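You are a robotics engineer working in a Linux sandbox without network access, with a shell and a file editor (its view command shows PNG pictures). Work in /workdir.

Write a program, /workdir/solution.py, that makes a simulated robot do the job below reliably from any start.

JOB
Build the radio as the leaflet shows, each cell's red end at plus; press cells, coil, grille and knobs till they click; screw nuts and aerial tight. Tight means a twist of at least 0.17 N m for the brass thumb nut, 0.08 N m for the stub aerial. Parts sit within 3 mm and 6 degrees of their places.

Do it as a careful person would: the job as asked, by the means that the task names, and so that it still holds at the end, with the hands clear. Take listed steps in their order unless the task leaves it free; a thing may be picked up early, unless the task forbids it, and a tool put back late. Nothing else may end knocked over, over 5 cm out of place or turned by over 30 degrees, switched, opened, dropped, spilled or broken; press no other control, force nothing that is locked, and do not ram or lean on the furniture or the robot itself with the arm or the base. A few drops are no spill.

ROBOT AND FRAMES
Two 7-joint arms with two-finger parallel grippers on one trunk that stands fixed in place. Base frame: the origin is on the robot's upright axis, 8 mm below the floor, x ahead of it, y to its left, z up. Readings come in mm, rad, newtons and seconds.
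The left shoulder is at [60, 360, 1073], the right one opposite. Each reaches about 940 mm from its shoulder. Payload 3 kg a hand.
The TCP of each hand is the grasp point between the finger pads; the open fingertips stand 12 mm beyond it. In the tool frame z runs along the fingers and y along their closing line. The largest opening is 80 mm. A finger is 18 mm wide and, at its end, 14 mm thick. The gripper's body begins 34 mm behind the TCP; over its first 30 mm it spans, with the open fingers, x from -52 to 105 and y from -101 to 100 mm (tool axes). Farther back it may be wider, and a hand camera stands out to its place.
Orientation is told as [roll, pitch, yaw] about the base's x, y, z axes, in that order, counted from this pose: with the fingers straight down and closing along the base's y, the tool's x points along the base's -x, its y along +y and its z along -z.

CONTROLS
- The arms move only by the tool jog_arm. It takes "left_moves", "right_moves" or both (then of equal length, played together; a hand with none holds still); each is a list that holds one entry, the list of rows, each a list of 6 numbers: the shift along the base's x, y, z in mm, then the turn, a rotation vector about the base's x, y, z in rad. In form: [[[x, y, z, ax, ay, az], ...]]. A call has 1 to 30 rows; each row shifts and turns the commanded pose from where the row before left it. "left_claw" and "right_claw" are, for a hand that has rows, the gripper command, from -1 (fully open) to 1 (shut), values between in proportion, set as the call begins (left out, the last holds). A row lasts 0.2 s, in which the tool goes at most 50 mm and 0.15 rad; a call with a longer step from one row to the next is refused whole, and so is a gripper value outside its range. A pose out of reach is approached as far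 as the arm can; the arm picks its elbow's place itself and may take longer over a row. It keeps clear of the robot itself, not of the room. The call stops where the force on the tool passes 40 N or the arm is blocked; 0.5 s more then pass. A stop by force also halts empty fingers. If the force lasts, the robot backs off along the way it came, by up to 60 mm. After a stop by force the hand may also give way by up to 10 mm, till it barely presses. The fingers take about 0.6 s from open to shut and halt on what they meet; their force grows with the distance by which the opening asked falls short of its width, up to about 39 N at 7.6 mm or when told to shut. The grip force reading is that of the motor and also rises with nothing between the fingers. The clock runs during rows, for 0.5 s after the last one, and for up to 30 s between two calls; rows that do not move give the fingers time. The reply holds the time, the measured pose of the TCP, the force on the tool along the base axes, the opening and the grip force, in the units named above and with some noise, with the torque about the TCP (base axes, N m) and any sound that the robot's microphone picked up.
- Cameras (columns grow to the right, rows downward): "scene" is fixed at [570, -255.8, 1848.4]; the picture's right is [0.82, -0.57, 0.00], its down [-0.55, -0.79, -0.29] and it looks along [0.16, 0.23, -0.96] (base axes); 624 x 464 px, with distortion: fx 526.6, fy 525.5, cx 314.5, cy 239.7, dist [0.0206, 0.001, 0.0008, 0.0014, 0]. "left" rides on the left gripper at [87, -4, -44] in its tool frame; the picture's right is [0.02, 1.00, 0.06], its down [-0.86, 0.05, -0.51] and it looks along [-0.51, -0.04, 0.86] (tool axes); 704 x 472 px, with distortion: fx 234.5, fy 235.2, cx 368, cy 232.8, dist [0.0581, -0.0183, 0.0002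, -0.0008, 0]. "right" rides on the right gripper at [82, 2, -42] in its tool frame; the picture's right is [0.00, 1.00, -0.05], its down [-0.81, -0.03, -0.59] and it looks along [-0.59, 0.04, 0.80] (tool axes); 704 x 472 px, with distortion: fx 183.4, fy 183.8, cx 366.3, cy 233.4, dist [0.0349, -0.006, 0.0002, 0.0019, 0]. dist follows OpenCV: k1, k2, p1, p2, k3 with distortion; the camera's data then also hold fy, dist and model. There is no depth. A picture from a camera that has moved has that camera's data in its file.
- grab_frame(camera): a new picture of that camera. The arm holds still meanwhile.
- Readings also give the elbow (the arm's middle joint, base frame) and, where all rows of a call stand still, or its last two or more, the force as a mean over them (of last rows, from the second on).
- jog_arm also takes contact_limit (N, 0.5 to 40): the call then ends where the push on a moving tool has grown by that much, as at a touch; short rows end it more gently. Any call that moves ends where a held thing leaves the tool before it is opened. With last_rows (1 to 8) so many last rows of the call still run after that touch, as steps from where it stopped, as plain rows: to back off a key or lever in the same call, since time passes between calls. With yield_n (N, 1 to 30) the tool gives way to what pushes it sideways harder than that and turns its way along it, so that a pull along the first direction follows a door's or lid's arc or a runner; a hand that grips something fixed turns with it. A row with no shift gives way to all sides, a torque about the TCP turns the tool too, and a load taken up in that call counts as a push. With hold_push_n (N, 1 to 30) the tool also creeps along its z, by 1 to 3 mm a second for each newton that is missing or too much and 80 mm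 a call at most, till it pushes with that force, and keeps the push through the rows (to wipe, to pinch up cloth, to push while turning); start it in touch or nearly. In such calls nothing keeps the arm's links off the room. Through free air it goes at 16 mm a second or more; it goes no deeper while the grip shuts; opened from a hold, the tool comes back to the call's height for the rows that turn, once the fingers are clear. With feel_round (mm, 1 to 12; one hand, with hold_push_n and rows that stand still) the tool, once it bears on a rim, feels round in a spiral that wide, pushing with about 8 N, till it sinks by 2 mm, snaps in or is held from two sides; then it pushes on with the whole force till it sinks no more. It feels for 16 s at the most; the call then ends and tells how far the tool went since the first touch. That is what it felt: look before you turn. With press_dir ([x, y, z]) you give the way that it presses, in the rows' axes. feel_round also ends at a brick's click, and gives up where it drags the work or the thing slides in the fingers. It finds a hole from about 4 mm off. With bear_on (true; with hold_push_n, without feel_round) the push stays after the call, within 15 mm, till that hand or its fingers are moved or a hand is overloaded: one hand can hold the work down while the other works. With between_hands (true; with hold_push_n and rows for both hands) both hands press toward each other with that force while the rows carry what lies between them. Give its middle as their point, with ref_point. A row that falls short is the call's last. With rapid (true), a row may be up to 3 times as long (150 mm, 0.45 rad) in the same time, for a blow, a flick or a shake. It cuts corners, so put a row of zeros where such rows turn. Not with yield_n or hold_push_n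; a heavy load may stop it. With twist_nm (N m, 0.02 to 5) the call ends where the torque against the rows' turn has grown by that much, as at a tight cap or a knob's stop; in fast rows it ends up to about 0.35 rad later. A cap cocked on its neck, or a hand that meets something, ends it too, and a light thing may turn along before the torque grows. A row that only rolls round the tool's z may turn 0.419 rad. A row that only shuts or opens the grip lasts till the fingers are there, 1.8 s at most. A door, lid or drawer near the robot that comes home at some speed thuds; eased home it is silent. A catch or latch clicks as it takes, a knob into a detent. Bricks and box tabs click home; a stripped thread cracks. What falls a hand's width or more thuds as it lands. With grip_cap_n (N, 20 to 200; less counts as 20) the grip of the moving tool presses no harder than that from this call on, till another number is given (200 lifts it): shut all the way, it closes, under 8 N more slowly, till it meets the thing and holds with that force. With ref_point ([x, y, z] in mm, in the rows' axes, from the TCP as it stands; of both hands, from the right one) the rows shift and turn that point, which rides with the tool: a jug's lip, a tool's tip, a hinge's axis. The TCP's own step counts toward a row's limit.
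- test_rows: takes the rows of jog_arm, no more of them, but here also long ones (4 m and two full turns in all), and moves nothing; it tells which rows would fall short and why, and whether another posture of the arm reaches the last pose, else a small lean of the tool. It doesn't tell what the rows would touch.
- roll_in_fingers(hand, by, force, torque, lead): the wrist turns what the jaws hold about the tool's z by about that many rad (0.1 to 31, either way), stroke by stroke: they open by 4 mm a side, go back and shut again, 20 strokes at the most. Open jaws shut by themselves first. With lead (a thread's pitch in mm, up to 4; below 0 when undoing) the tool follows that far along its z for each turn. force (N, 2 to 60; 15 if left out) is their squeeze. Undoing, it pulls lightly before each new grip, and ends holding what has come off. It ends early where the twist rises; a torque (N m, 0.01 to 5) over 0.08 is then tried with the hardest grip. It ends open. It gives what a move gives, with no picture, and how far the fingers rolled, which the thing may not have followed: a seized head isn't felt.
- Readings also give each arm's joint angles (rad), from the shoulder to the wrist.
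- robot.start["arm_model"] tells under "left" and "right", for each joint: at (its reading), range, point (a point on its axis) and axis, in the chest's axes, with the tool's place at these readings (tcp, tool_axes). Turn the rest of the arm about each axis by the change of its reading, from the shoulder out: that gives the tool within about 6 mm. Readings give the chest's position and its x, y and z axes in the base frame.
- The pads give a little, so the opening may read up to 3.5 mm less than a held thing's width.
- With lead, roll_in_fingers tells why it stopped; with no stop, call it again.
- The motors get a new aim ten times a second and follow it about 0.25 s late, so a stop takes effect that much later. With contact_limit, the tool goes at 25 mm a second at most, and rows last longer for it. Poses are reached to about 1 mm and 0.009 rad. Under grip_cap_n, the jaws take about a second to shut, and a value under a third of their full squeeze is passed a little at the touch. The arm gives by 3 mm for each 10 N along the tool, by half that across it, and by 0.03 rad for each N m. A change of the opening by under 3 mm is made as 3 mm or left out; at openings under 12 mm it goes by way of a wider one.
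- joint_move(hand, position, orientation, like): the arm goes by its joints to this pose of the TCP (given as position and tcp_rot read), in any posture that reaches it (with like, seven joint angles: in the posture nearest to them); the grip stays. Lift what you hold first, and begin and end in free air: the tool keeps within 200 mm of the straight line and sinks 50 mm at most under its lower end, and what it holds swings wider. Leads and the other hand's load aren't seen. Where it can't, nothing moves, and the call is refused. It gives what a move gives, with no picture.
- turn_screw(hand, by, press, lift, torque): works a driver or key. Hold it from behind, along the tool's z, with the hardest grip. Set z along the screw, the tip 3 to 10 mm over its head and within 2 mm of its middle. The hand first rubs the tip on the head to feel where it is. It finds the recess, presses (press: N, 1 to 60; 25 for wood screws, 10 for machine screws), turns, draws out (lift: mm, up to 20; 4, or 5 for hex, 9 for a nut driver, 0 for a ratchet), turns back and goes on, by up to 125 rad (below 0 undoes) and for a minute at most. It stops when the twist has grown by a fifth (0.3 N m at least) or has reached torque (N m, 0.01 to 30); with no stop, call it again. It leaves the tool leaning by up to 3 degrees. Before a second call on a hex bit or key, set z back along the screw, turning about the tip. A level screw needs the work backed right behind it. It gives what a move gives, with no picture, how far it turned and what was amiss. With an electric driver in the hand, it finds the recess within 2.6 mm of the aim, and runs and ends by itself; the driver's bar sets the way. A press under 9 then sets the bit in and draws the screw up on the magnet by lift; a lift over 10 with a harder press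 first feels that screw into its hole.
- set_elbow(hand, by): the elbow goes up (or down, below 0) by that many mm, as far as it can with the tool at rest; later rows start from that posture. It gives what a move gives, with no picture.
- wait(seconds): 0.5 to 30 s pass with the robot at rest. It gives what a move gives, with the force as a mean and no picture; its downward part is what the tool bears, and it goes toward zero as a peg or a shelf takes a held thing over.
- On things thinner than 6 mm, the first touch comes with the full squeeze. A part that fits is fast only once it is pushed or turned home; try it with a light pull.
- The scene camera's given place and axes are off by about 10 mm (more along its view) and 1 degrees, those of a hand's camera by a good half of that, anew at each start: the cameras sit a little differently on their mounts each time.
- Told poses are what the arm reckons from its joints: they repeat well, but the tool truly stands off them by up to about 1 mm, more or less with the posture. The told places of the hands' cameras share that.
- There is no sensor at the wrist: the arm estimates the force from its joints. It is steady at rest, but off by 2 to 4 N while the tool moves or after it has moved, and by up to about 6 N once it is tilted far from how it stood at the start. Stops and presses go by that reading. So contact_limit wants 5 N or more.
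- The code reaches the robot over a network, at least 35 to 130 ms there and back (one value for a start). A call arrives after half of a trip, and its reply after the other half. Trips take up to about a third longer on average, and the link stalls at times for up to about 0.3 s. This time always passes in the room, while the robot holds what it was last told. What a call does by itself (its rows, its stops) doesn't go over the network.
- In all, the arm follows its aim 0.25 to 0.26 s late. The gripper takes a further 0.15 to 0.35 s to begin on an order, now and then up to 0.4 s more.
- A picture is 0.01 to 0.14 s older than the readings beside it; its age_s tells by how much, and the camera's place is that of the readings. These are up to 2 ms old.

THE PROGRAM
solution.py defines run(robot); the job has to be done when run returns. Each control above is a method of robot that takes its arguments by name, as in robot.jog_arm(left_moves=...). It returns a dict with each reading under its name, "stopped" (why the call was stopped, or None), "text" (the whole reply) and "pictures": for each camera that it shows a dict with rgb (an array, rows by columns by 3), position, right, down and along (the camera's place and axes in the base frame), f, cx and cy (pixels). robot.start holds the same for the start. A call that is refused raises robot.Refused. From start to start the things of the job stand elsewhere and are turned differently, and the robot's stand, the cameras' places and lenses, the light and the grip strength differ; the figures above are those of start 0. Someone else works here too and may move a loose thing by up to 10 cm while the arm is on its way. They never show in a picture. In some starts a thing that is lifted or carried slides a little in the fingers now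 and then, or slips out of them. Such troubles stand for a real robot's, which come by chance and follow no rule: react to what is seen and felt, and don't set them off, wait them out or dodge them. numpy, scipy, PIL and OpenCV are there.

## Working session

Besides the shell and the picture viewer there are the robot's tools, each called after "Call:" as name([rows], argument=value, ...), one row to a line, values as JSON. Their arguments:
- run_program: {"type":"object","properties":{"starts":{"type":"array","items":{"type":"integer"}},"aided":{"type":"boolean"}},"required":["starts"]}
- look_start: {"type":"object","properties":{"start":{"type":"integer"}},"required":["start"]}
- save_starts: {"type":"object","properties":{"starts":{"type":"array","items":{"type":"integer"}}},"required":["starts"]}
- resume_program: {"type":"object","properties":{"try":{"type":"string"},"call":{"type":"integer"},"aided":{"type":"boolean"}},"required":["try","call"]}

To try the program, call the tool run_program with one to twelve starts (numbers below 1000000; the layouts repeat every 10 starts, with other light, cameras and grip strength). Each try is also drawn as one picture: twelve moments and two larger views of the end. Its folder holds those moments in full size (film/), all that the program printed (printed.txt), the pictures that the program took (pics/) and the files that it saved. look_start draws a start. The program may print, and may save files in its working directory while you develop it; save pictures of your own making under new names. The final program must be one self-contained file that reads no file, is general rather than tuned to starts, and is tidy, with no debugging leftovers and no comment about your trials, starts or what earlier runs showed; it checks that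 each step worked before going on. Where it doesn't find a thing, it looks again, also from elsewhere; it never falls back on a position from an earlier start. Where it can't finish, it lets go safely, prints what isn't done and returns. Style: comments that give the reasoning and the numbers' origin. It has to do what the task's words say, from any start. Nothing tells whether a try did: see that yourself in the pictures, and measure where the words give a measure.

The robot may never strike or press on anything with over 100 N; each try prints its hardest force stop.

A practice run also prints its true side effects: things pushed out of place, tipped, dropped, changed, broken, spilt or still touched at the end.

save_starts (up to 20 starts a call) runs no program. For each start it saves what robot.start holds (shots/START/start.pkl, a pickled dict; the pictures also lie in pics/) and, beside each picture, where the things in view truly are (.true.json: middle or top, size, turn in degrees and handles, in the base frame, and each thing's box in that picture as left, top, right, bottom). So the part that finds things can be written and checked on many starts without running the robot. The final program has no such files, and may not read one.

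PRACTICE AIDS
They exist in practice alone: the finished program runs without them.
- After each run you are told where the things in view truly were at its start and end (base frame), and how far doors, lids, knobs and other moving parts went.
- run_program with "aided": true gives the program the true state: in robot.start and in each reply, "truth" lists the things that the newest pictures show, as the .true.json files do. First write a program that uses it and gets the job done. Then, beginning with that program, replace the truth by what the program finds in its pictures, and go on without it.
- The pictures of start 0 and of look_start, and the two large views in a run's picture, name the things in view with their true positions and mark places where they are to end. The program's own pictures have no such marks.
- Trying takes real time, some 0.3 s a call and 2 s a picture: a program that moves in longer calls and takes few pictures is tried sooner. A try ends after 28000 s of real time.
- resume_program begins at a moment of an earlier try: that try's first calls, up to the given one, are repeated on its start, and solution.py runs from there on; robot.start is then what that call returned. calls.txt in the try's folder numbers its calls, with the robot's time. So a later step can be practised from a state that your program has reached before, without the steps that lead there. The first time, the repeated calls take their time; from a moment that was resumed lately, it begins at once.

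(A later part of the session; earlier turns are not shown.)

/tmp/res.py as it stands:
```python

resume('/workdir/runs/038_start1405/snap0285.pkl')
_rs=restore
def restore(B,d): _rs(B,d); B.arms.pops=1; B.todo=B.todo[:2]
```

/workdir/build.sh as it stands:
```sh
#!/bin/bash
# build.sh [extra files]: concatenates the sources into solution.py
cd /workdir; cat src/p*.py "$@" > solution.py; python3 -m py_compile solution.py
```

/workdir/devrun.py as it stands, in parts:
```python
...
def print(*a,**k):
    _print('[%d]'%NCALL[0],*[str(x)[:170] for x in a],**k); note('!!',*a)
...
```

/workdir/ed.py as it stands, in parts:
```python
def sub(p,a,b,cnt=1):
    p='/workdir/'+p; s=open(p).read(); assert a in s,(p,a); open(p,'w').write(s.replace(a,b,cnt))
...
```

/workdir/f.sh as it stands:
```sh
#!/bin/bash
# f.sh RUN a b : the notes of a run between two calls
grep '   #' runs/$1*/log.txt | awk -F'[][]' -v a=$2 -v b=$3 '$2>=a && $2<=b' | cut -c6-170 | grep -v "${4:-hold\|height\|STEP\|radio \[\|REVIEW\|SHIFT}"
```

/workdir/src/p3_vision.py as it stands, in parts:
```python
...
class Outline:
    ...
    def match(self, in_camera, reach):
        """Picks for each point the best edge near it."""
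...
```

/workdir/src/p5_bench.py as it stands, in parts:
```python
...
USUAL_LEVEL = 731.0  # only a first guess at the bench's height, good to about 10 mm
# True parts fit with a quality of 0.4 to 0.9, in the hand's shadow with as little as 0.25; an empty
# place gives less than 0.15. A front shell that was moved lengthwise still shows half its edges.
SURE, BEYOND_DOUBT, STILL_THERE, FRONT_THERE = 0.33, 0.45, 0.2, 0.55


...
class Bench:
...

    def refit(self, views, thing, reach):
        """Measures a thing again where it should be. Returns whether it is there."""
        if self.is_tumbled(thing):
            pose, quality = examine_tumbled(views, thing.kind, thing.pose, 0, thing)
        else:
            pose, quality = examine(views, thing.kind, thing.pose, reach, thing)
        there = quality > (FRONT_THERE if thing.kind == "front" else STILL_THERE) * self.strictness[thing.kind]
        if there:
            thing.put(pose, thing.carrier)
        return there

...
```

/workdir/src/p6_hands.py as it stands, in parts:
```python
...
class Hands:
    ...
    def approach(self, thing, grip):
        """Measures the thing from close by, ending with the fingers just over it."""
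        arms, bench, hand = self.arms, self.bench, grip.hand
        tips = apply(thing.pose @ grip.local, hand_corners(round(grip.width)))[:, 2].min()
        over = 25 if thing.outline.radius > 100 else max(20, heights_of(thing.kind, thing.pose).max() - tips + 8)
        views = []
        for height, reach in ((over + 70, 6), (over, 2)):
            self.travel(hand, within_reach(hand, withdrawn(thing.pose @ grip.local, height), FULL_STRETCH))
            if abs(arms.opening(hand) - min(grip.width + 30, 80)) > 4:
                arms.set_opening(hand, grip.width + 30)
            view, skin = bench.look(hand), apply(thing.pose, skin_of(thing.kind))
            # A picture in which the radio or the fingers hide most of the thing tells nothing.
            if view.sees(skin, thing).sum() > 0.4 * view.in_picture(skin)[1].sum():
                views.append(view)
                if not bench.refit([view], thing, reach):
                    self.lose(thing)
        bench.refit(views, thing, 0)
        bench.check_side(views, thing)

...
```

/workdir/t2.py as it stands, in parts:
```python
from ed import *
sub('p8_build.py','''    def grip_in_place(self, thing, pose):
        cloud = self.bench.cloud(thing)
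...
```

```bash
cd /workdir && sed -i "s#'p8_build.py'#'src/p8_build.py'#" t2.py && python3 t2.py && cat runs/028_start1216/printed.txt && grep -n "doesn't click" runs/028_start1216/log.txt | head -2; awk '/INSERTED coil/{f=1} f{print; n++} n>22{exit}' runs/028_start1216/log.txt | cut -c1-200; grep -n "heard" runs/028_start1216/log.txt | head -2 | cut -c1-220
```

```text
[81] Trying again: the coil doesn't click.
[610] The radio is built.
96:   # [81] !! Trying again: the coil doesn't click.
   # [69] INSERTED coil calls 9
70 jog_ left 1r [0.0, 0.0, 0.0, 0.0, 0.0, 0.0] {'left_claw': 0.48} -> 126.3 j[0.5, 0.9, -0.1] [692.4, 65.2, 767.7] rpy [-0.001, -0.007, -1.33] F [-0.3, -2.0, -1.8] op 20.6 g 0.1 
71 jog_ left 3r [0.26, -0.18, 18.43, 0.01, 0.0, 0.0]  -> 127.5 j[0.5, 0.9, -0.1] [692.4, 65.0, 781.6] rpy [-0.002, 0.002, -1.33] F [-0.4, -3.0, -3.4] op 20.6 g 0.1 
72 jog_ left 1r [0.0, 0.0, 0.0, 0.0, 0.0, 0.0] {'left_claw': 1.0} -> 128.6 j[0.5, 0.9, -0.1] [692.2, 65.2, 781.4] rpy [-0.002, 0.002, -1.33] F [-0.6, -3.0, -3.3] op 0.0 g 25.5 
73 jog_ left 14r [0.0, 0.0, -20.0, 0.0, 0.0, 0.0] {'contact_limit': 6} -> 130.2 j[0.5, 0.9, -0.1] [692.9, 65.4, 779.9] rpy [-0.004, 0.002, -1.33] F [-0.9, -2.3, -2.1] op 0.0 g 25.9 stopped in row 5 (l
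74 jog_ left 8r [0.0, 0.0, 0.0, 0.0, 0.0, 0.0] {'hold_push_n': 12} -> 132.3 j[0.5, 0.9, -0.1] [693.6, 65.0, 779.9] rpy [0.002, 0.002, -1.33] F [-5.5, 0.7, 11.9] op 0.0 g 25.6 
75 jog_ left 8r [0.0, 0.0, 0.0, 0.0, 0.0, 0.0] {'hold_push_n': 18} -> 134.4 j[0.5, 0.9, -0.1] [694.0, 65.1, 780.0] rpy [0.002, 0.0, -1.332] F [-8.0, 2.4, 17.5] op 0.0 g 25.3 
76 jog_ left 8r [0.0, 0.0, 0.0, 0.0, 0.0, 0.0] {'hold_push_n': 24} -> 136.6 j[0.5, 0.9, -0.1] [694.7, 65.0, 779.7] rpy [0.004, -0.003, -1.332] F [-10.2, 5.2, 24.7] op 0.0 g 26.1 
77 jog_ left 8r [0.0, 0.0, 0.0, 0.0, 0.0, 0.0] {'hold_push_n': 30} -> 138.7 j[0.5, 0.9, -0.1] [694.7, 65.0, 779.7] rpy [0.004, -0.005, -1.332] F [-13.0, 6.8, 30.4] op 0.0 g 25.7 
78 jog_ left 3r [0.0, 0.0, 0.0, 0.0, 0.0, 0.0] {'hold_push_n': 30} -> 139.9 j[0.5, 0.9, -0.1] [694.8, 65.0, 779.7] rpy [0.004, -0.005, -1.332] F [-12.1, 6.2, 28.6] op 0.0 g 25.6 
79 jog_ left 3r [0.0, 0.0, -3.0, 0.0, 0.0, 0.0]  -> 140.9 j[0.5, 0.9, -0.1] [695.9, 65.3, 779.8] rpy [0.002, -0.009, -1.332] F [-2.5, -1.9, 2.7] op 1.2 g 0.0 stops so far: 1, the hardest at 40 N | sto
80 jog_ left 3r [0.0, 0.0, 0.0, 0.0, 0.0, 0.0] {'hold_push_n': 30} -> 142.1 j[0.5, 0.9, -0.1] [697.2, 64.9, 779.2] rpy [0.007, -0.017, -1.331] F [-8.5, 3.5, 27.8] op 1.0 g 3.3 stops so far: 1, the har
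81 jog_ left 3r [0.0, 0.0, -3.0, 0.0, 0.0, 0.0]  -> 143.2 j[0.5, 0.9, -0.1] [697.5, 65.0, 779.2] rpy [0.007, -0.019, -1.332] F [-11.4, 4.7, 33.4] op 1.3 g 4.1 stops so far: 1, the hardest at 40 N
   # [81] !! Trying again: the coil doesn't click.
82 jog_ left 5r [0.0, 0.0, 89.74, 0.0, 0.0, 0.0]  -> 144.8 j[0.5, 0.7, -0.1] [695.1, 64.8, 850.7] rpy [0.003, -0.005, -1.332] F [-0.7, -0.5, -2.0] op 0.0 g 0.0 stops so far: 1, the hardest at 40 N
83 jog_ left 22r [-97.27, 220.15, 103.77, 0.15, 0.2, 1.33]  -> 149.8 j[0.5, 0.3, -0.4] [598.5, 285.3, 954.9] rpy [-0.005, 0.264, 0.0] F [0.1, -3.7, -0.7] op 0.0 g 0.1 stops so far: 1, the hardest at 4
84 jog_ left 1r [0.0, 0.0, 0.0, 0.0, 0.0, 0.0]  -> 150.6 j[0.5, 0.3, -0.4] [598.7, 285.2, 954.4] rpy [-0.005, 0.262, 0.0] F [-0.4, -3.5, -0.8] op 0.0 g 0.1 stops so far: 1, the hardest at 40 N
85 grab left   -> 
86 jog_ left 8r [171.23, -15.15, 25.31, 0.0, -0.26, -0.0]  -> 152.8 j[0.4, 0.6, -0.4] [769.2, 270.1, 979.8] rpy [0.002, 0.0, 0.0] F [-1.0, -2.2, -0.5] op 0.0 g 0.0 stops so far: 1, the hardest at 40 N
87 jog_ left 1r [0.0, 0.0, 0.0, 0.0, 0.0, 0.0]  -> 153.6 j[0.4, 0.6, -0.4] [769.1, 269.9, 980.0] rpy [0.002, -0.002, 0.0] F [-1.1, -2.3, -0.7] op 0.0 g 0.1 stops so far: 1, the hardest at 40 N
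88 grab left   -> 
89 jog_ left 12r [-150.0, -230.0, 20.0, 0.0, 0.0, 0.0]  -> 156.6 j[0.8, 0.4, -0.3] [620.3, 39.6, 1000.1] rpy [0.002, -0.002, 0.0] F [-0.5, 0.6, -3.1] op 0.0 g 0.0 stops so far: 1, the hardest at 40 N
90 jog_ left 1r [0.0, 0.0, 0.0, 0.0, 0.0, 0.0]  -> 157.4 j[0.8, 0.4, -0.3] [620.5, 40.0, 999.8] rpy [0.002, -0.002, 0.0] F [-0.5, 0.6, -3.1] op 0.0 g 0.1 stops so far: 1, the hardest at 40 N
184:149 jog_ left 8r [0.0, 0.0, 0.0, 0.0, 0.0, 0.0] {'hold_push_n': 12} -> 240.5 j[0.6, 0.9, -0.2] [693.2, 64.9, 774.9] rpy [-0.005, 0.003, -1.34] F [-3.3, -0.2, 11.3] op 0.0 g 25.6 heard: snap | stops so far: 1, the har
223:178 jog_ left 8r [0.0, 0.0, 0.0, 0.0, 0.0, 0.0] {'hold_push_n': 12} -> 275.3 j[0.6, 1.0, -0.2] [706.0, -16.4, 776.6] rpy [0.007, 0.0, -1.33] F [-4.8, -0.9, 12.5] op 0.0 g 25.5 heard: snap | stops so far: 1, the harde
```

```bash
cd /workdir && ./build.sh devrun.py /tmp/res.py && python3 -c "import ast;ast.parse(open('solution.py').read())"
```

```text
(no output)
```

Call:
resume_program(try="038_start1405", call=285)

```text
start 1405: the program ran to its end; ended at 1037 s after 248 calls; force stops 2, the hardest at 43 N; side effects: none; picture: runs/041_start1405/film.png
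truly, at the start (base frame, mm): radio back shell middle [729.0, -69.0, 753.0], turned -87.0 degrees; red choke middle [726.0, -253.0, 739.0], turned 141.0 degrees; round radio speaker middle [869.0, 49.0, 740.0], turned -84.0 degrees; blue radio board middle [758.0, 221.0, 750.0], turned -44.0 degrees; green radio board middle [841.0, 244.0, 750.0], turned -95.0 degrees; radio front shell middle [922.0, -328.0, 747.0], turned -80.0 degrees; copper aerial coil middle [607.0, -324.0, 733.0], turned 15.0 degrees; purple laptop cell middle [604.0, 183.0, 734.0], turned -126.0 degrees; purple laptop cell middle [670.0, 213.0, 734.0], turned -83.0 degrees; brass thumb nut middle [587.0, -151.0, 733.0], turned -96.0 degrees; brass thumb nut middle [636.0, 87.0, 733.0], turned -105.0 degrees; black speaker grille middle [890.0, 155.0, 733.0], turned -93.0 degrees; red radio knob middle [742.0, 89.0, 734.0], turned -52.0 degrees; white radio knob middle [643.0, -219.0, 734.0], turned -110.0 degrees; stub aerial middle [739.0, -405.0, 760.0], turned -95.0 degrees; teal block battery middle [697.0, -521.0, 749.0], turned -53.0 degrees
truly, at the end (base frame, mm): radio back shell middle [694.0, -57.0, 753.0], turned -51.0 degrees; red choke middle [760.0, -119.0, 743.0], turned 130.0 degrees; round radio speaker middle [869.0, 49.0, 740.0], turned -84.0 degrees; blue radio board middle [758.0, 221.0, 750.0], turned -44.0 degrees; green radio board middle [841.0, 244.0, 750.0], turned -95.0 degrees; radio front shell middle [922.0, -328.0, 747.0], turned -80.0 degrees; copper aerial coil middle [704.0, 11.0, 749.0], turned 135.0 degrees; purple laptop cell middle [740.0, -45.0, 746.0], turned -51.0 degrees; purple laptop cell middle [713.0, -67.0, 746.0], turned -51.0 degrees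; brass thumb nut middle [587.0, -151.0, 733.0], turned -96.0 degrees; brass thumb nut middle [636.0, 87.0, 733.0], turned -105.0 degrees; black speaker grille middle [890.0, 155.0, 733.0], turned -93.0 degrees; red radio knob middle [742.0, 89.0, 734.0], turned -52.0 degrees; white radio knob middle [644.0, -219.0, 734.0], turned -110.0 degrees; stub aerial middle [739.0, -405.0, 760.0], turned -95.0 degrees; round silver motor middle [626.0, -679.0, 752.0], turned -82.0 degrees
[292] Trying again: the cell isn't where it was.
[342] Trying again: the radio comes along with the cell.
[533] The radio is built.
```

```bash
cd /workdir && ./f.sh 041 285 540 "hold\|STEP"; grep -n "heard\|stopped in row.*40" runs/041_start1405/log.txt | cut -c1-240; grep COIL_AT src/p2_models.py
```

```text
[285] SHIFT cell [694.0, -27.0, 741.0]
[285] take cell right [694.0, -27.0, 741.0] lean -0.0 -0.02 [16.0, -0.3, 10.0]
[289] refit cell [0.6, 0.2, -0.1] 0.21 at [694.6, -27.1, 740.8] tilt 0.02
[292] refit cell [0.4, -0.0, 0.3] 0.2 at [695.0, -27.1, 741.1] tilt 0.03
[292] !! Trying again: the cell isn't where it was.
[313] radio [-0.1, 0.1, 0.2] 0.73
[313] REVIEW missing ['cell'] new []
[325] FIND cell [695.0, -27.0, 726.0] True 0.74 at [689.2, -20.5, 738.1] tilt 0.0
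[325] SHIFT cell [689.0, -20.0, 738.0]
[325] take cell left [689.0, -20.0, 738.0] lean 0.0 0.0 [14.9, 1.2, 7.0]
[330] refit cell [0.1, 0.3, -0.3] 0.72 at [689.2, -20.1, 737.7] tilt 0.0
[333] refit cell [-0.3, 0.2, 0.1] 0.77 at [689.0, -19.9, 737.8] tilt 0.01
[333] refit cell [0.1, -0.2, -0.2] 0.77 at [689.1, -20.1, 737.7] tilt 0.01
[342] !! Trying again: the radio comes along with the cell.
[363] radio [0.0, -0.0, -0.1] 0.76
[363] refit cell [0.3, -1.2, 0.9] 0.14 at [688.9, -21.6, 746.7] tilt 0.0
[363] REVIEW missing ['cell'] new []
[375] FIND cell [689.0, -20.0, 726.0] True 0.82 at [676.5, -5.6, 745.7] tilt 0.24
[375] SHIFT cell [677.0, -6.0, 746.0]
[375] take cell right [677.0, -6.0, 746.0] lean 0.0 -0.21 [-2.6, -0.3, 9.7]
[378] refit cell [-0.0, -0.2, 0.5] 0.84 at [676.5, -5.9, 746.1] tilt 0.24
[381] refit cell [0.1, -1.2, 1.0] 0.83 at [676.6, -7.0, 747.2] tilt 0.23
[381] refit cell [-0.1, 0.1, 0.0] 0.84 at [676.5, -6.9, 747.2] tilt 0.23
[389] took 29.851683633476682 16.5
[412] FIND cell [630.0, 166.0, 726.0] True 0.69 at [629.4, 166.4, 734.6] tilt 0.0
[412] shifted to [630.0, 166.0, 734.0]
[412] take cell left [629.0, 166.0, 735.0] lean -0.0 -0.0 [0.0, 0.0, 5.5]
[416] refit cell [0.1, 0.4, -0.1] 0.76
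[419] refit cell [0.1, -0.1, 0.0] 0.72
[419] refit cell [-0.0, 0.1, 0.0] 0.74
[423] took 17.3 16.5
[428] radio [-0.5, -0.0, -0.6] 0.83
[436] height cell [0.3, 0.4, 6.7]
[436] INSERTED cell calls 13
[447] refit cell [1.1, -0.1, -0.1] 0.74 at [735.0, -43.8, 746.1] tilt 0.0
[450] refit cell [0.9, -1.2, 1.3] 0.74 at [735.9, -45.0, 747.3] tilt 0.01
[450] refit cell [-0.4, 0.5, -0.4] 0.72 at [735.5, -44.4, 746.9] tilt 0.0
[467] refit coil [0.9, 1.2, -0.2] 0.37 at [687.9, 25.1, 744.9] tilt 0.0
[470] refit coil [-0.0, 0.3, 0.1] 0.42 at [687.9, 25.5, 745.0] tilt 0.02
[470] refit coil [-0.1, 0.1, 0.1] 0.4 at [687.8, 25.6, 745.1] tilt 0.01
[487] refit cell [-0.2, 0.0, -0.2] 0.24 at [706.7, -66.0, 746.0] tilt 0.02
[490] refit cell [-0.2, 0.2, -0.0] 0.24 at [706.5, -65.8, 746.0] tilt 0.02
[490] refit cell [-0.3, 0.3, 0.1] 0.25 at [706.2, -65.5, 746.0] tilt 0.03
[502] take choke right [725.0, -253.0, 725.0] lean -0.0 -0.0 [4.0, 0.0, 26.0]
[506] refit choke [0.1, -0.0, -0.3] 0.71
[509] refit choke [-0.2, 0.1, 0.4] 0.65
[509] refit choke [0.4, -0.2, 0.3] 0.68
[514] took 24 23.8
[519] radio [5.6, -1.8, 0.9] 0.77
[527] height choke [-0.7, -0.6, 0.2]
[527] INSERTED choke calls 13
[531] seated choke [0.5, 0.0, -0.7] 0.71
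[531] height choke [0.5, 0.0, -0.7]
[533] !! The radio is built.
195:441 jog_ left 8r [0.0, 0.0, 0.0, 0.0, 0.0, 0.0] {'hold_push_n': 12} -> 882.9 j[0.8, 1.2, -0.5] [708.5, -66.7, 766.7] rpy [-0.002, -0.004, -0.88] F [-4.1, 3.5, 11.6] op 0.0 g 27.5 heard: snap
CELL_X, COIL_AT, SPEAKER_AT, CHOKE_AT, AERIAL_AT = 20, (-62, 50), (-62, 0), (90, 12), (-100, 50)
    x, y = COIL_AT
```

```bash
cd /workdir && cat > t.py <<'E'
import re,glob,collections,numpy as np
Q=collections.defaultdict(list)
for d in sorted(glob.glob('runs/02[89]*')+glob.glob('runs/03*')):
    L=[l for l in open(d+'/log.txt') if l.startswith('   #')]
    cur=None
    for l in L:
        m=re.match(r'   # \[(\d+)\] take (.*) (left|right) ',l)
        if m: cur=(m[2],[],m[1]); continue
        m=re.match(r'   # \[(\d+)\] refit (.*) \[.*?\] ([\d.]+)( at)?',l)
        if m and cur: 
            m=re.match(r'   # \[(\d+)\] refit ([a-z ]*) \[.*?\] ([\d.]+)( at)?',l); cur[1].append((float(m[3]),bool(m[4])))
        if 'took' in l and cur and cur[1]:
            Q[cur[0],cur[1][0][1]].append((min(q for q,_ in cur[1]),d[5:].replace('start',''),cur[2])); cur=None
        if '!!' in l: cur=None
for k,v in sorted(Q.items()):
    v.sort(); print(k,len(v),'med',v[len(v)//2][0],[(a,b,c) for a,b,c in v[:4]])
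E
python3 t.py
```

```text
('aerial', False) 61 med 0.68 [(0.55, '038_1408', '961'), (0.58, '029_1200', '954'), (0.58, '034_1306', '1452'), (0.59, '028_1207', '623')]
('aerial', True) 11 med 0.69 [(0.0, '030_1200', '1389'), (0.25, '034_1304', '928'), (0.65, '031_1202', '1095'), (0.67, '038_1407', '1508')]
('blue board', False) 59 med 0.7 [(0.63, '038_1403', '631'), (0.63, '038_1408', '545'), (0.64, '028_1200', '256'), (0.64, '028_1219', '387')]
('blue board', True) 3 med 0.66 [(0.26, '036_1301', '479'), (0.66, '034_1306', '1008'), (0.71, '038_1402', '545')]
('cell', False) 102 med 0.74 [(0.61, '029_1200', '168'), (0.63, '034_1305', '348'), (0.64, '034_1303', '169'), (0.65, '034_1305', '314')]
('cell', True) 6 med 0.82 [(0.0, '038_1405', '413'), (0.64, '038_1407', '315'), (0.72, '029_1200', '217'), (0.82, '029_1202', '266')]
('choke', False) 53 med 0.78 [(0.63, '028_1206', '214'), (0.65, '034_1305', '378'), (0.68, '033_1207', '469'), (0.68, '038_1403', '297')]
('choke', True) 12 med 0.71 [(0.21, '034_1305', '443'), (0.53, '034_1306', '362'), (0.68, '028_1203', '271'), (0.68, '038_1403', '411')]
('coil', False) 66 med 0.73 [(0.45, '029_1209', '68'), (0.53, '038_1406', '47'), (0.55, '028_1207', '88'), (0.57, '029_1207', '92')]
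('coil', True) 9 med 0.7 [(0.47, '029_1207', '180'), (0.61, '028_1216', '101'), (0.66, '034_1308', '190'), (0.68, '038_1404', '157')]
('front', False) 39 med 0.85 [(0.73, '034_1304', '607'), (0.74, '028_1216', '364'), (0.74, '036_1301', '557'), (0.76, '028_1204', '490')]
('front', True) 7 med 0.85 [(0.83, '034_1306', '1111'), (0.84, '029_1209', '375'), (0.85, '038_1407', '1008'), (0.85, '038_1409', '565')]
('green board', False) 61 med 0.64 [(0.0, '034_1308', '686'), (0.28, '034_1308', '795'), (0.3, '028_1204', '383'), (0.41, '038_1401', '463')]
('green board', True) 10 med 0.66 [(0.2, '034_1306', '725'), (0.31, '037_1308', '669'), (0.57, '034_1308', '592'), (0.62, '034_1308', '865')]
('grille', False) 68 med 0.67 [(0.44, '034_1306', '1330'), (0.46, '029_1202', '735'), (0.49, '028_1202', '498'), (0.53, '029_1209', '588')]
('grille', True) 7 med 0.57 [(0.46, '038_1409', '845'), (0.53, '029_1209', '637'), (0.55, '029_1200', '776'), (0.57, '038_1404', '940')]
('nut', False) 82 med 0.78 [(0.0, '038_1403', '843'), (0.3, '035_1305', '1244'), (0.3, '038_1406', '458'), (0.35, '034_1304', '632')]
('nut', True) 10 med 0.77 [(0.65, '038_1406', '507'), (0.68, '038_1403', '956'), (0.69, '035_1305', '1314'), (0.69, '038_1400', '573')]
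('red knob', False) 45 med 0.68 [(0.52, '038_1403', '1250'), (0.57, '038_1406', '661'), (0.58, '038_1406', '790'), (0.59, '034_1306', '1391')]
('red knob', True) 8 med 0.68 [(0.54, '038_1406', '751'), (0.62, '038_1403', '1226'), (0.64, '038_1401', '849'), (0.64, '038_1404', '1059')]
('speaker', False) 48 med 0.85 [(0.65, '028_1208', '195'), (0.66, '029_1208', '296'), (0.68, '029_1208', '367'), (0.69, '029_1208', '418')]
('speaker', True) 10 med 0.81 [(0.53, '034_1305', '797'), (0.73, '029_1208', '346'), (0.76, '029_1200', '348'), (0.78, '029_1202', '440')]
('white knob', False) 49 med 0.62 [(0.24, '037_1308', '955'), (0.26, '038_1406', '900'), (0.27, '035_1305', '1471'), (0.28, '028_1203', '676')]
('white knob', True) 7 med 0.27 [(0.25, '029_1202', '882'), (0.26, '034_1303', '1011'), (0.27, '038_1403', '1342'), (0.27, '038_1407', '1388')]
```

```bash
cd /workdir && cat > t2.py <<'E'
from ed import *
sub('src/p5_bench.py','''# True parts fit with a quality of 0.4 to 0.9, in the hand's shadow with as little as 0.25; an empty
# place gives less than 0.15. A front shell that was moved lengthwise still shows half its edges.
SURE, BEYOND_DOUBT, STILL_THERE, FRONT_THERE = 0.33, 0.45, 0.2, 0.55
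''','''# True parts fit with a quality of 0.4 to 0.9, the faint ones in the hand's shadow with as little as 0.25.
# An empty place gives less than 0.15, but a long part that was moved lengthwise still shows half its edges.
SURE, BEYOND_DOUBT, STILL_THERE, FRONT_THERE = 0.33, 0.45, 0.2, 0.55
FAINT = ("white knob", "green board", "nut")
''')
sub('src/p5_bench.py','''    def refit(self, views, thing, reach):''','''    def refit(self, views, thing, reach, least=STILL_THERE):''')
sub('src/p5_bench.py','''(FRONT_THERE if thing.kind == "front" else STILL_THERE)''','''(FRONT_THERE if thing.kind == "front" else least)''')
sub('src/p6_hands.py','''                if not bench.refit([view], thing, reach):''','''                if not bench.refit([view], thing, reach, STILL_THERE if thing.kind in FAINT else BEYOND_DOUBT):''')
E
python3 t2.py; for a in "030_start1200 1389" "034_start1304 928" "036_start1301 479" "034_start1305 443"; do set -- $a; echo == $1; ./f.sh $1 $(($2-2)) $(($2+40)) | head -9; done
```

```text
== 030_start1200
[1389] take aerial right [735.0, -132.0, 750.0] lean -0.3 -2.61 [-5.8, -5.9, 32.9]
[1395] refit aerial [0.0, 0.0, 0.0] 0.0 at [735.5, -132.0, 750.3] tilt 1.67
[1400] took 70.45404631867308 70.1
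[1421] FIND aerial [658.0, -370.0, 738.0] True 0.69 at [660.8, -370.2, 750.4] tilt 1.68
[1421] shifted to [658.0, -370.0, 738.0]
[1421] take aerial right [661.0, -370.0, 750.0] lean 0.48 -1.2 [-0.0, 7.0, 33.2]
[1426] refit aerial [0.2, -0.4, -0.3] 0.74 at [661.0, -370.6, 750.1] tilt 1.67
[1429] refit aerial [0.5, -0.6, 0.3] 0.75 at [661.6, -371.2, 750.4] tilt 1.68
[1429] refit aerial [-0.2, 0.6, -0.0] 0.76 at [661.4, -370.7, 750.4] tilt 1.67
== 034_start1304
[928] FIND aerial [672.0, -106.0, 734.0] True 0.53 at [670.9, -112.7, 778.2] tilt 0.0
[928] take aerial left [671.0, -113.0, 778.0] lean -0.0 -0.0 [-0.0, 0.0, 37.0]
[934] refit aerial [-0.1, -0.9, -0.2] 0.25 at [670.8, -113.6, 778.0] tilt 0.02
[937] refit aerial [-0.0, -0.1, 0.0] 0.54 at [670.8, -113.7, 778.0] tilt 0.01
[937] refit aerial [0.0, -0.0, -0.1] 0.43 at [670.8, -113.7, 777.9] tilt 0.01
[942] took 11.5 11.2
[951] shifted to [661.0, 105.0, 734.0]
[951] take aerial left [661.0, 105.0, 734.0] lean -0.0 -0.0 [0.0, 0.0, 44.0]
[955] refit aerial [-0.4, 0.4, -0.1] 0.77
== 036_start1301
[479] take blue board left [673.0, 198.0, 757.0] lean -0.02 -2.1 [8.7, -0.0, 38.1]
[484] refit blue board [-0.1, 0.2, 0.1] 0.26 at [673.1, 198.2, 757.6] tilt 2.08
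[487] refit blue board [-0.1, 0.4, 0.2] 0.37 at [673.0, 198.6, 757.8] tilt 2.08
[487] refit blue board [0.0, 0.0, 0.1] 0.36 at [673.0, 198.6, 757.9] tilt 2.08
[492] took 6 4.5
[514] FIND blue board [698.0, 240.0, 733.0] True 0.72 at [700.5, 250.0, 732.8] tilt 0.01
[514] shifted to [698.0, 240.0, 733.0]
[514] take blue board left [701.0, 250.0, 733.0] lean -0.0 -0.0 [0.0, 0.0, 23.0]
[518] refit blue board [0.1, -0.1, 0.1] 0.74
== 034_start1305
[443] FIND speaker [894.0, 111.0, 726.0] True 0.8 at [893.5, 111.3, 725.4] tilt 0.01
[443] take choke right [733.0, -219.0, 739.0] lean 0.55 -1.0 [-0.0, -10.0, 19.1]
[448] refit choke [0.2, -0.3, 1.0] 0.32 at [733.3, -218.9, 740.1] tilt 1.58
[451] refit choke [0.4, 0.6, 0.3] 0.21 at [733.7, -218.3, 740.4] tilt 1.59
[451] refit choke [-0.3, -0.5, 0.0] 0.31 at [733.4, -218.8, 740.5] tilt 1.59
[457] took 28 27.5
[467] shifted to [734.0, -239.0, 726.0]
[467] take choke right [734.0, -239.0, 726.0] lean -0.0 -0.0 [-4.0, 0.0, 26.0]
[471] refit choke [-0.5, -0.3, -0.7] 0.31
```

```bash
cd /workdir && cat > t2.py <<'E'
from ed import *
sub('src/p5_bench.py','''# True parts fit with a quality of 0.4 to 0.9, the faint ones in the hand's shadow with as little as 0.25.
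# An empty place gives less than 0.15, but a long part that was moved lengthwise still shows half its edges.
SURE, BEYOND_DOUBT, STILL_THERE, FRONT_THERE = 0.33, 0.45, 0.2, 0.55
FAINT = ("white knob", "green board", "nut")
''','''# True parts fit with a quality of 0.4 to 0.9, in the hand's shadow with as little as 0.25; an empty
# place gives less than 0.15. A long part that was moved lengthwise still shows half its edges.
SURE, BEYOND_DOUBT, STILL_THERE = 0.33, 0.45, 0.2
LONG_THERE = {"front": 0.55, "cell": 0.45, "coil": 0.43}
''')
sub('src/p5_bench.py','''    def refit(self, views, thing, reach, least=STILL_THERE):''','''    def refit(self, views, thing, reach):''')
sub('src/p5_bench.py','''(FRONT_THERE if thing.kind == "front" else least)''','''LONG_THERE.get(thing.kind, STILL_THERE)''')
sub('src/p6_hands.py','''                if not bench.refit([view], thing, reach, STILL_THERE if thing.kind in FAINT else BEYOND_DOUBT):''','''                if not bench.refit([view], thing, reach):''')
E
python3 t2.py; grep -h "refit c[oe]" runs/0{28,29,34,38}*/log.txt | awk '{for(i=1;i<=NF;i++) if($i ~ /^0\.[0-9]+$/ && $(i-1) ~ /\]$/){ if($i<0.46) print; break}}' | cut -c1-120 | head -30; grep -n FRONT_THERE src/*
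```

```text
   # [121] refit cell [1.9, -0.8, 0.0] 0.02
   # [82] refit cell [1.0, -0.1, -0.0] 0.03
   # [71] refit coil [-0.4, 6.5, -0.1] 0.42
   # [74] refit coil [2.2, -1.8, 0.1] 0.08
   # [133] refit cell [1.3, -0.1, -0.0] 0.03
   # [54] refit coil [2.5, 0.3, 0.1] 0.03
   # [75] refit coil [-0.3, 0.3, 0.3] 0.45
   # [135] refit cell [2.2, -2.9, 0.3] 0.07
   # [53] refit coil [-1.3, -0.3, 0.0] 0.02
   # [334] refit cell [-6.7, 0.6, 0.0] 0.1
   # [285] refit cell [-0.0, 0.0, 0.1] 0.24 at [694.0, -27.3, 740.9] tilt 0.02
   # [291] refit cell [0.2, -0.1, -0.0] 0.18 at [694.1, -27.4, 740.9] tilt 0.02
   # [362] refit cell [-0.6, -1.3, -0.2] 0.1 at [688.5, -21.5, 745.9] tilt 0.0
   # [381] refit cell [0.0, 0.0, 0.0] 0.0 at [736.5, -44.6, 746.0] tilt 0.0
   # [421] refit cell [0.0, 0.0, 0.0] 0.0 at [737.0, -44.0, 746.3] tilt 0.01
   # [442] refit cell [5.8, -4.0, 0.0] 0.13
   # [75] refit coil [2.7, 2.0, 0.0] 0.02
```

```bash
cd /workdir && cat src/p1_geom.py src/p2_models.py
```

```text
import collections
import contextlib
import functools
import itertools
import re

import cv2
import numpy as np
from numpy.linalg import inv
from scipy.spatial.transform import Rotation

# ---------------------------------------------------------------- frames
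# Lengths are in mm, angles in rad, forces in N. A pose is a 4 x 4 matrix.

UP = np.array([0.0, 0.0, 1.0])


def frame(xyz=(0, 0, 0), turn=(0, 0, 0)):
    """The pose at xyz, turned by a rotation vector."""
    pose = np.eye(4)
    pose[:3, :3] = cv2.Rodrigues(np.array(turn, float))[0]
    pose[:3, 3] = xyz
    return pose


def flat(x, y, z, yaw=0.0):
    """A level pose."""
    return frame((x, y, z), (0, 0, yaw))


def apply(pose, points):
    return np.asarray(points, float) @ pose[:3, :3].T + pose[:3, 3]


def raised(pose, height):
    return frame((0, 0, height)) @ pose


def yaw_of(pose):
    return float(np.arctan2(pose[1, 0], pose[0, 0]))


def tilt_of(pose):
    return float(np.arccos(np.clip(pose[2, 2], -1, 1)))


def turn_between(start, end):
    """The rotation vector, in base axes, that takes one pose's axes to the other's."""
    return Rotation.from_matrix(end[:3, :3] @ start[:3, :3].T).as_rotvec()


def wrap(angle, period=2 * np.pi):
    return (angle + period / 2) % period - period / 2


def length(vectors):
    return np.linalg.norm(vectors, axis=-1)


def unit(vectors):
    return vectors / (length(vectors)[..., None] + 1e-12)


def spaced(low, high, step):
    """Middles of equal pieces, each about a step long."""
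    count = max(1, int(round((high - low) / step)))
    return low + (np.arange(count) + 0.5) * (high - low) / count


# ---------------------------------------------------------------- solids


class Solid:
    """A box, or a round body about its z, with its foot on z = 0 of its own frame.

    size is the half width along x and y; a round body's size is its radius at foot and top.
    paint names the colour of side and top. edges tells which edges show well in pictures:
    t the top ones, s the upright ones or a round body's outline, f those at the foot, and
    n only the near half of the top (a hole, whose far wall blurs its rim).
    """

    def __init__(self, pose, size, height, is_round, paint, edges):
        self.pose, self.back = pose, inv(pose)
        self.size, self.height = np.array(size, float), float(height)
        self.is_round, self.edges = is_round, edges
        self.paint = paint if isinstance(paint, tuple) else (paint, paint)
        self.middle = apply(pose, (0, 0, height / 2))
        self.radius = np.hypot(max(size) if is_round else np.hypot(*size), height / 2)

    def rim(self, level, step):
        """Points round the foot (level 0) or top (level 1), with their outward directions."""
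        if self.is_round:
            radius = self.size[0] + level * (self.size[1] - self.size[0])
            angles = spaced(0, 2 * np.pi, min(0.6, step / radius))
            outward = np.c_[np.cos(angles), np.sin(angles), 0 * angles]
            return outward * radius + UP * level * self.height, outward
        points, outward = [], []
        for axis, sign in itertools.product((0, 1), (-1, 1)):
            # Blur rounds off the corners, so the last 0.8 mm of an edge is left out.
            reach = max(self.size[1 - axis] - 0.8, 0.01)
            along = spaced(-reach, reach, step)
            normal = np.eye(3)[axis] * sign
            points.append(normal * self.size[axis] + np.outer(along, np.eye(3)[1 - axis]))
            outward.append(np.tile(normal, (len(along), 1)))
        return np.vstack(points) + UP * level * self.height, np.vstack(outward)

    def corners(self, step):
        """A box's corners, or points round a round body's rims."""
        ends = [self.rim(level, step)[0] for level in (0, 1)] if self.is_round else self.upright_edges(None)
        return apply(self.pose, np.vstack(ends))

    def edge_points(self, eye, step):
        """Points on the edges as seen from eye, and the edges' directions there."""
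        eye = apply(self.back, eye)
        points, ways = [np.zeros((0, 3))], [np.zeros((0, 3))]
        for code, level in (("t", 1), ("f", 0), ("n", 1)):
            if code in self.edges:
                rim, outward = self.rim(level, step)
                keep = np.sum((eye - rim) * outward, 1) > (-5 if code == "n" else -np.inf)
                points.append(rim[keep])
                ways.append(np.cross(UP, outward[keep]))
        if "s" in self.edges:
            levels = spaced(0.08, 0.92, step / self.height)[:, None]
            for foot, top in self.upright_edges(eye):
                points.append(foot + levels * (top - foot))
                ways.append(np.tile(unit(top - foot), (len(levels), 1)))
        return apply(self.pose, np.vstack(points)), np.vstack(ways) @ self.pose[:3, :3].T

    def upright_edges(self, eye):
        lift = UP * self.height
        if not self.is_round:
            feet = [np.r_[self.size * signs, 0] for signs in itertools.product((-1, 1), repeat=2)]
            return [(foot, foot + lift) for foot in feet]
        # The outline of a cone runs where the view grazes it.
        widening = (self.size[1] - self.size[0]) / self.height
        graze = (self.size[0] + widening * eye[2]) / (np.hypot(eye[0], eye[1]) + 1e-9)
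        if abs(graze) >= 1:
            return []
        angles = np.arctan2(eye[1], eye[0]) + np.arccos(graze) * np.array([-1, 1])
        outward = np.c_[np.cos(angles), np.sin(angles), 0 * angles]
        return [(way * self.size[0], way * self.size[1] + lift) for way in outward]

    def face_points(self, step):
        """Points spread over the faces, their outward directions, and whether they lie on the top."""
        wide = (max(self.size),) * 2 if self.is_round else self.size
        grid = np.array([(x, y, 0) for x in spaced(-wide[0], wide[0], step)
                         for y in spaced(-wide[1], wide[1], step)])
        foot, top = (grid[length(grid) < radius] if self.is_round else grid for radius in self.size)
        faces = [(top + UP * self.height, 0 * top + UP)]
        if self.height > 0.5:
            faces += [(foot, 0 * foot - UP)]
        if self.height > 2:
            faces += [self.rim(level, step) for level in spaced(0, 1, step / self.height)]
        points, outward = (np.vstack(column) for column in zip(*faces))
        return apply(self.pose, points), outward @ self.pose[:3, :3].T, np.arange(len(points)) < len(top)

    def blocks(self, eye, points, margin=-0.2):
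        """Whether the solid, grown by margin, stands between eye and each point."""
        start = apply(self.back, eye) - UP * self.height / 2
        way = (points - eye) @ self.pose[:3, :3] + 1e-9
        half = np.r_[self.size, self.height / 2] + margin
        if self.is_round:
            half[:2] = self.size.min() + margin
        if half.min() <= 0:
            return np.zeros(len(points), bool)
        first, second = (-half - start) / way, (half - start) / way
        enter, leave = np.minimum(first, second), np.maximum(first, second)
        if self.is_round:
            square = np.sum(way[:, :2] ** 2, 1)
            nearest = -(way[:, :2] @ start[:2]) / square
            room = nearest ** 2 - (start[:2] @ start[:2] - half[0] ** 2) / square
            chord = np.where(room > 0, np.sqrt(np.abs(room)), -1.0)
            enter[:, :2], leave[:, :2] = (nearest - chord)[:, None], (nearest + chord)[:, None]
        return np.maximum(enter.max(1), 0) < np.minimum(leave.min(1), 1)

    def distance(self, points):
        """How far each point lies outside the solid (below 0: inside)."""
        local = apply(self.back, points)
        upward = np.abs(local[:, 2] - self.height / 2) - self.height / 2
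        if self.is_round:
            beyond = np.c_[length(local[:, :2]) - self.size.max(), upward]
        else:
            beyond = np.c_[np.abs(local[:, :2]) - self.size, upward]
        return length(np.maximum(beyond, 0)) + np.minimum(beyond.max(1), 0)


def box(x, y, wide, deep, foot, top, paint=None, edges=""):
    return Solid(frame((x, y, foot)), (wide / 2, deep / 2), top - foot, False, paint, edges)


def disc(x, y, diameter, foot, top, paint=None, edges=""):
    """An upright round body; with two diameters (foot, top) it is a cone."""
    radii = np.ones(2) * diameter / 2
    return Solid(frame((x, y, foot)), radii, top - foot, True, paint, edges)


def socket(diameter):
    """The mouth of a hole in a part's underside."""
    return Solid(frame(turn=(np.pi, 0, 0)), (diameter / 2,) * 2, 0.1, True, None, "n")


def rod(start, end, diameter, paint=None, edges=""):
    """A round body that lies along the x axis."""
    pose = frame((start, 0, 0), (0, np.pi / 2, 0))
    return Solid(pose, (diameter / 2,) * 2, end - start, True, paint, edges)


def hidden(solids, eye, points, margin=-0.2):
    """Whether any of the solids hides each point from eye."""
    covered = np.zeros(len(points), bool)
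    sight = unit(points - eye)
    for solid in solids:
        toward = solid.middle - eye
        passing = toward @ toward - (sight @ toward) ** 2
        near = np.flatnonzero(~covered & (passing < (solid.radius + abs(margin) * 2) ** 2))
        if len(near):
            covered[near] = solid.blocks(eye, points[near], margin)
    return covered


# ---------------------------------------------------------------- the parts
# Shapes were measured from close pictures, to about 0.2 mm. Each part's frame has its origin
# in the middle of its underside (cell and coil: on the axis). The shells' x runs along the
# long side from the speaker to the choke, their y toward the coil.

POSTS = ((-102, -52), (102, 52))
SHAFTS = {"blue board": (12, -36), "green board": (78, -36)}
PEG_SPAN = {"blue board": 17, "green board": 22}
CELL_ROWS = (43, 8)
CELL_X, COIL_AT, SPEAKER_AT, CHOKE_AT, AERIAL_AT = 20, (-62, 50), (-62, 0), (90, 12), (-100, 50)
FLOOR, RIM, FACE = 4.0, 15.0, 28.4  # back shell's floor and rim; front shell's face over its edge
DIAL = box(20, 20, 94, 24, FACE, 43.4)


def back_shell():
    solids = [box(0, 0, 240, 140, 0, FLOOR, "brown")]
    solids += [box(0, y, 240, 3.6, FLOOR, RIM, "brown", "t") for y in (-68.2, 68.2)]
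    solids += [box(x, 0, 3.6, 133, FLOOR, RIM, "brown", "t") for x in (-118.2, 118.2)]
    for post in POSTS:
        solids += [disc(*post, 12, FLOOR, 41, "brown", "s"), disc(*post, 5.8, 41, 57, None, "s")]
    for name, (x, y) in SHAFTS.items():
        solids += [box(x, y, 51.8, 35.8, FLOOR, 7, (None, name.split()[0]), "t")]
        solids += [disc(x + side * PEG_SPAN[name], y + 12, 4, 7, 15, None, "s") for side in (-1, 1)]
    corners = list(itertools.product((-1, 1), repeat=2))
    for y in CELL_ROWS:
        solids += [box(CELL_X, y, 29, 13, FLOOR, FLOOR + 0.3, None, "t")]  # the minus and plus label
        solids += [box(CELL_X + side * 34.4, y, 2.2, 10, FLOOR, 23.7, None, "t") for side in (-1, 1)]
        solids += [box(CELL_X + a * 19.5, y + b * 10.9, 6, 3, FLOOR, 20, None, "t") for a, b in corners]
    x, y = COIL_AT
    solids += [box(x + side * 27.9, y, 2.2, 10, FLOOR, 22.2, None, "t") for side in (-1, 1)]
    solids += [box(x + a * 15.6, y + b * 9.9, 6, 3, FLOOR, 19, None, "t") for a, b in corners]
    solids += [disc(*SPEAKER_AT, 35.5, FLOOR, 16.3, None, "s"), disc(*SPEAKER_AT, 29.7, 16.3, 16.4, None, "t")]
    solids += [box(*CHOKE_AT, 35.3, 31.2, FLOOR, 10.7, None, "t"), box(*CHOKE_AT, 30.2, 26.1, 10.7, 10.8, None, "t")]
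    return solids


def front_shell():
    solids = [box(0, 0, 240, 140, 0, FACE, (None, "cream"), "tsf"),
              DIAL, box(20, 20, 90, 20, 43.4, 43.5, None, "t")]  # the dial's scale
    holes = [(*SPEAKER_AT, 46.7)] + [(*at, 7.3) for at in POSTS] + [(*at, 9.3) for at in SHAFTS.values()]
    solids += [disc(x, y, width, FACE, FACE + 0.1, None, "n") for x, y, width in holes]
    return solids + [disc(*AERIAL_AT, 18.2, FACE, 29.4, None, "t"), disc(*AERIAL_AT, 5, 29.4, 38, None, "s")]


def board(name):
    return [box(0, 0, 56, 40, 0, 1.6, name.split()[0], "t"), box(0, 0, 17.8, 17.8, 1.6, 21.2, None, "ts"),
            disc(0, 0, 8.5, 21.2, 24), disc(0, 0, 6, 24, 50, None, "s"),
            disc(20, -11, 8, 1.6, 9, None, "ts"), box(-19.5, -12.3, 10.5, 7, 1.6, 4.3, None, "t")] + [
                disc(side * PEG_SPAN[name], 12, 5.1, 1.6, 1.7, None, "n") for side in (-1, 1)]


MODELS = {
    "back": back_shell(),
    "front": front_shell(),
    "coil": [rod(-19, 19, 15.5, "copper", "s"), rod(-26, -19, 10, None, "sf"), rod(19, 26, 10, None, "st")],
    "cell": [rod(-31.9, 21.5, 17.9, "purple", "sf"), rod(21.5, 31.2, 17.7, "red", "stf")],
    "choke": [box(0, 0, 27.5, 23.5, 0, 22.8, ("grey", None), "tsf"), box(0, 0, 17, 23, 22.8, 25.8, (None, "orange"), "t")],
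    "speaker": [disc(0, 0, 27, 0, 10.5, "black", "tsf"), disc(0, 0, (26, 56), 10.5, 19.4),
                disc(0, 0, 56, 19.4, 28.7, None, "tsf"), disc(0, 0, 50.4, 28.7, 28.8, "black", "t")],
    "blue board": board("blue board"),
    "green board": board("green board"),
    "nut": [socket(7.7), disc(0, 0, 14, 0, 4, "brass", "tf"), disc(0, 0, 24.6, 4, 14.6, "brass", "tsf"),
            disc(0, 0, 6.3, 14.6, 14.7, None, "t")],
    "grille": [disc(0, 0, 45, 0, 5.6, "black", "f"), disc(0, 0, 55.4, 5.6, 14.4, "black", "tsf")],
    "red knob": [socket(8.6), disc(0, 0, (24.5, 20.4), 0, 17.6, "red", "tsf")],
    "white knob": [socket(8.6), disc(0, 0, (32.4, 28.2), 0, 17.6, ("whitish", "pale"), "tsf")],
    "aerial": [disc(0, 0, 22.8, 0, 15.3, None, "tsf"), disc(0, 0, (22, 13), 15.3, 18.5),
               disc(0, 0, 11.3, 18.5, 63, "black", "sf"), disc(0, 0, 12.6, 63, 69, "black", "ts")],
}
REST = {"coil": 7.5, "cell": 8.5}  # the two rods, and the height of their axes over the bench
FLIPPED = ("front", "blue board", "green board")  # these look much alike when turned half round
SQUAT = ("choke", "speaker", "nut", "grille", "red knob", "white knob")
# One simple body round each part, for planning.
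OUTLINES = {
    "back": box(0, 0, 240, 140, 0, 57), "front": box(0, 0, 240, 140, 0, 44),
    "coil": box(0, 0, 52, 15.5, -7.5, 7.5), "cell": box(0, 0, 65, 18, -8.5, 8.5), "choke": box(0, 0, 28, 24, 0, 26),
    "blue board": box(0, 0, 56, 40, 0, 50), "green board": box(0, 0, 56, 40, 0, 50),
    "speaker": disc(0, 0, 56, 0, 29), "grille": disc(0, 0, 56, 0, 16), "nut": disc(0, 0, 25, 0, 15),
    "red knob": disc(0, 0, 24.5, 0, 18), "white knob": disc(0, 0, 32.4, 0, 18), "aerial": disc(0, 0, 23, 0, 70),
}


@functools.cache
def skin_of(kind):
    """Points all over a part."""
    return np.vstack([points for solid in MODELS[kind]
                      for points in (solid.face_points(3 if solid.radius < 60 else 5)[0], solid.corners(3))])


def heights_of(kind, pose):
    """How high the points of a part's skin lie."""
    return skin_of(kind) @ pose[2, :3] + pose[2, 3]


@functools.cache
def gripper(opening):
    """The hand in the tool frame: its body, then the fingers, which slant outward over the pads."""
    solids = [box(0, 0, 40, 202, -50, -34), box(0, 0, 60, 202, -105, -50), box(-37, 0, 33, 32, -84, -44)]
    for side in (-1, 1):
        solids += [box(0, side * (opening / 2 + (inner + outer) / 2), 18, outer - inner, *span)
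                   for inner, outer, span in ((0, 14.5, (-6, 12)), (3, 20, (-14, -6)), (7, 26.5, (-34, -14)))]
    return solids


def whole_hand(opening):
    """The same with camera and wrist, which the camera itself never sees."""
    return [box(96, 0, 40, 40, -85, -45), disc(0, 0, 100, -260, -105)] + gripper(round(opening))
```

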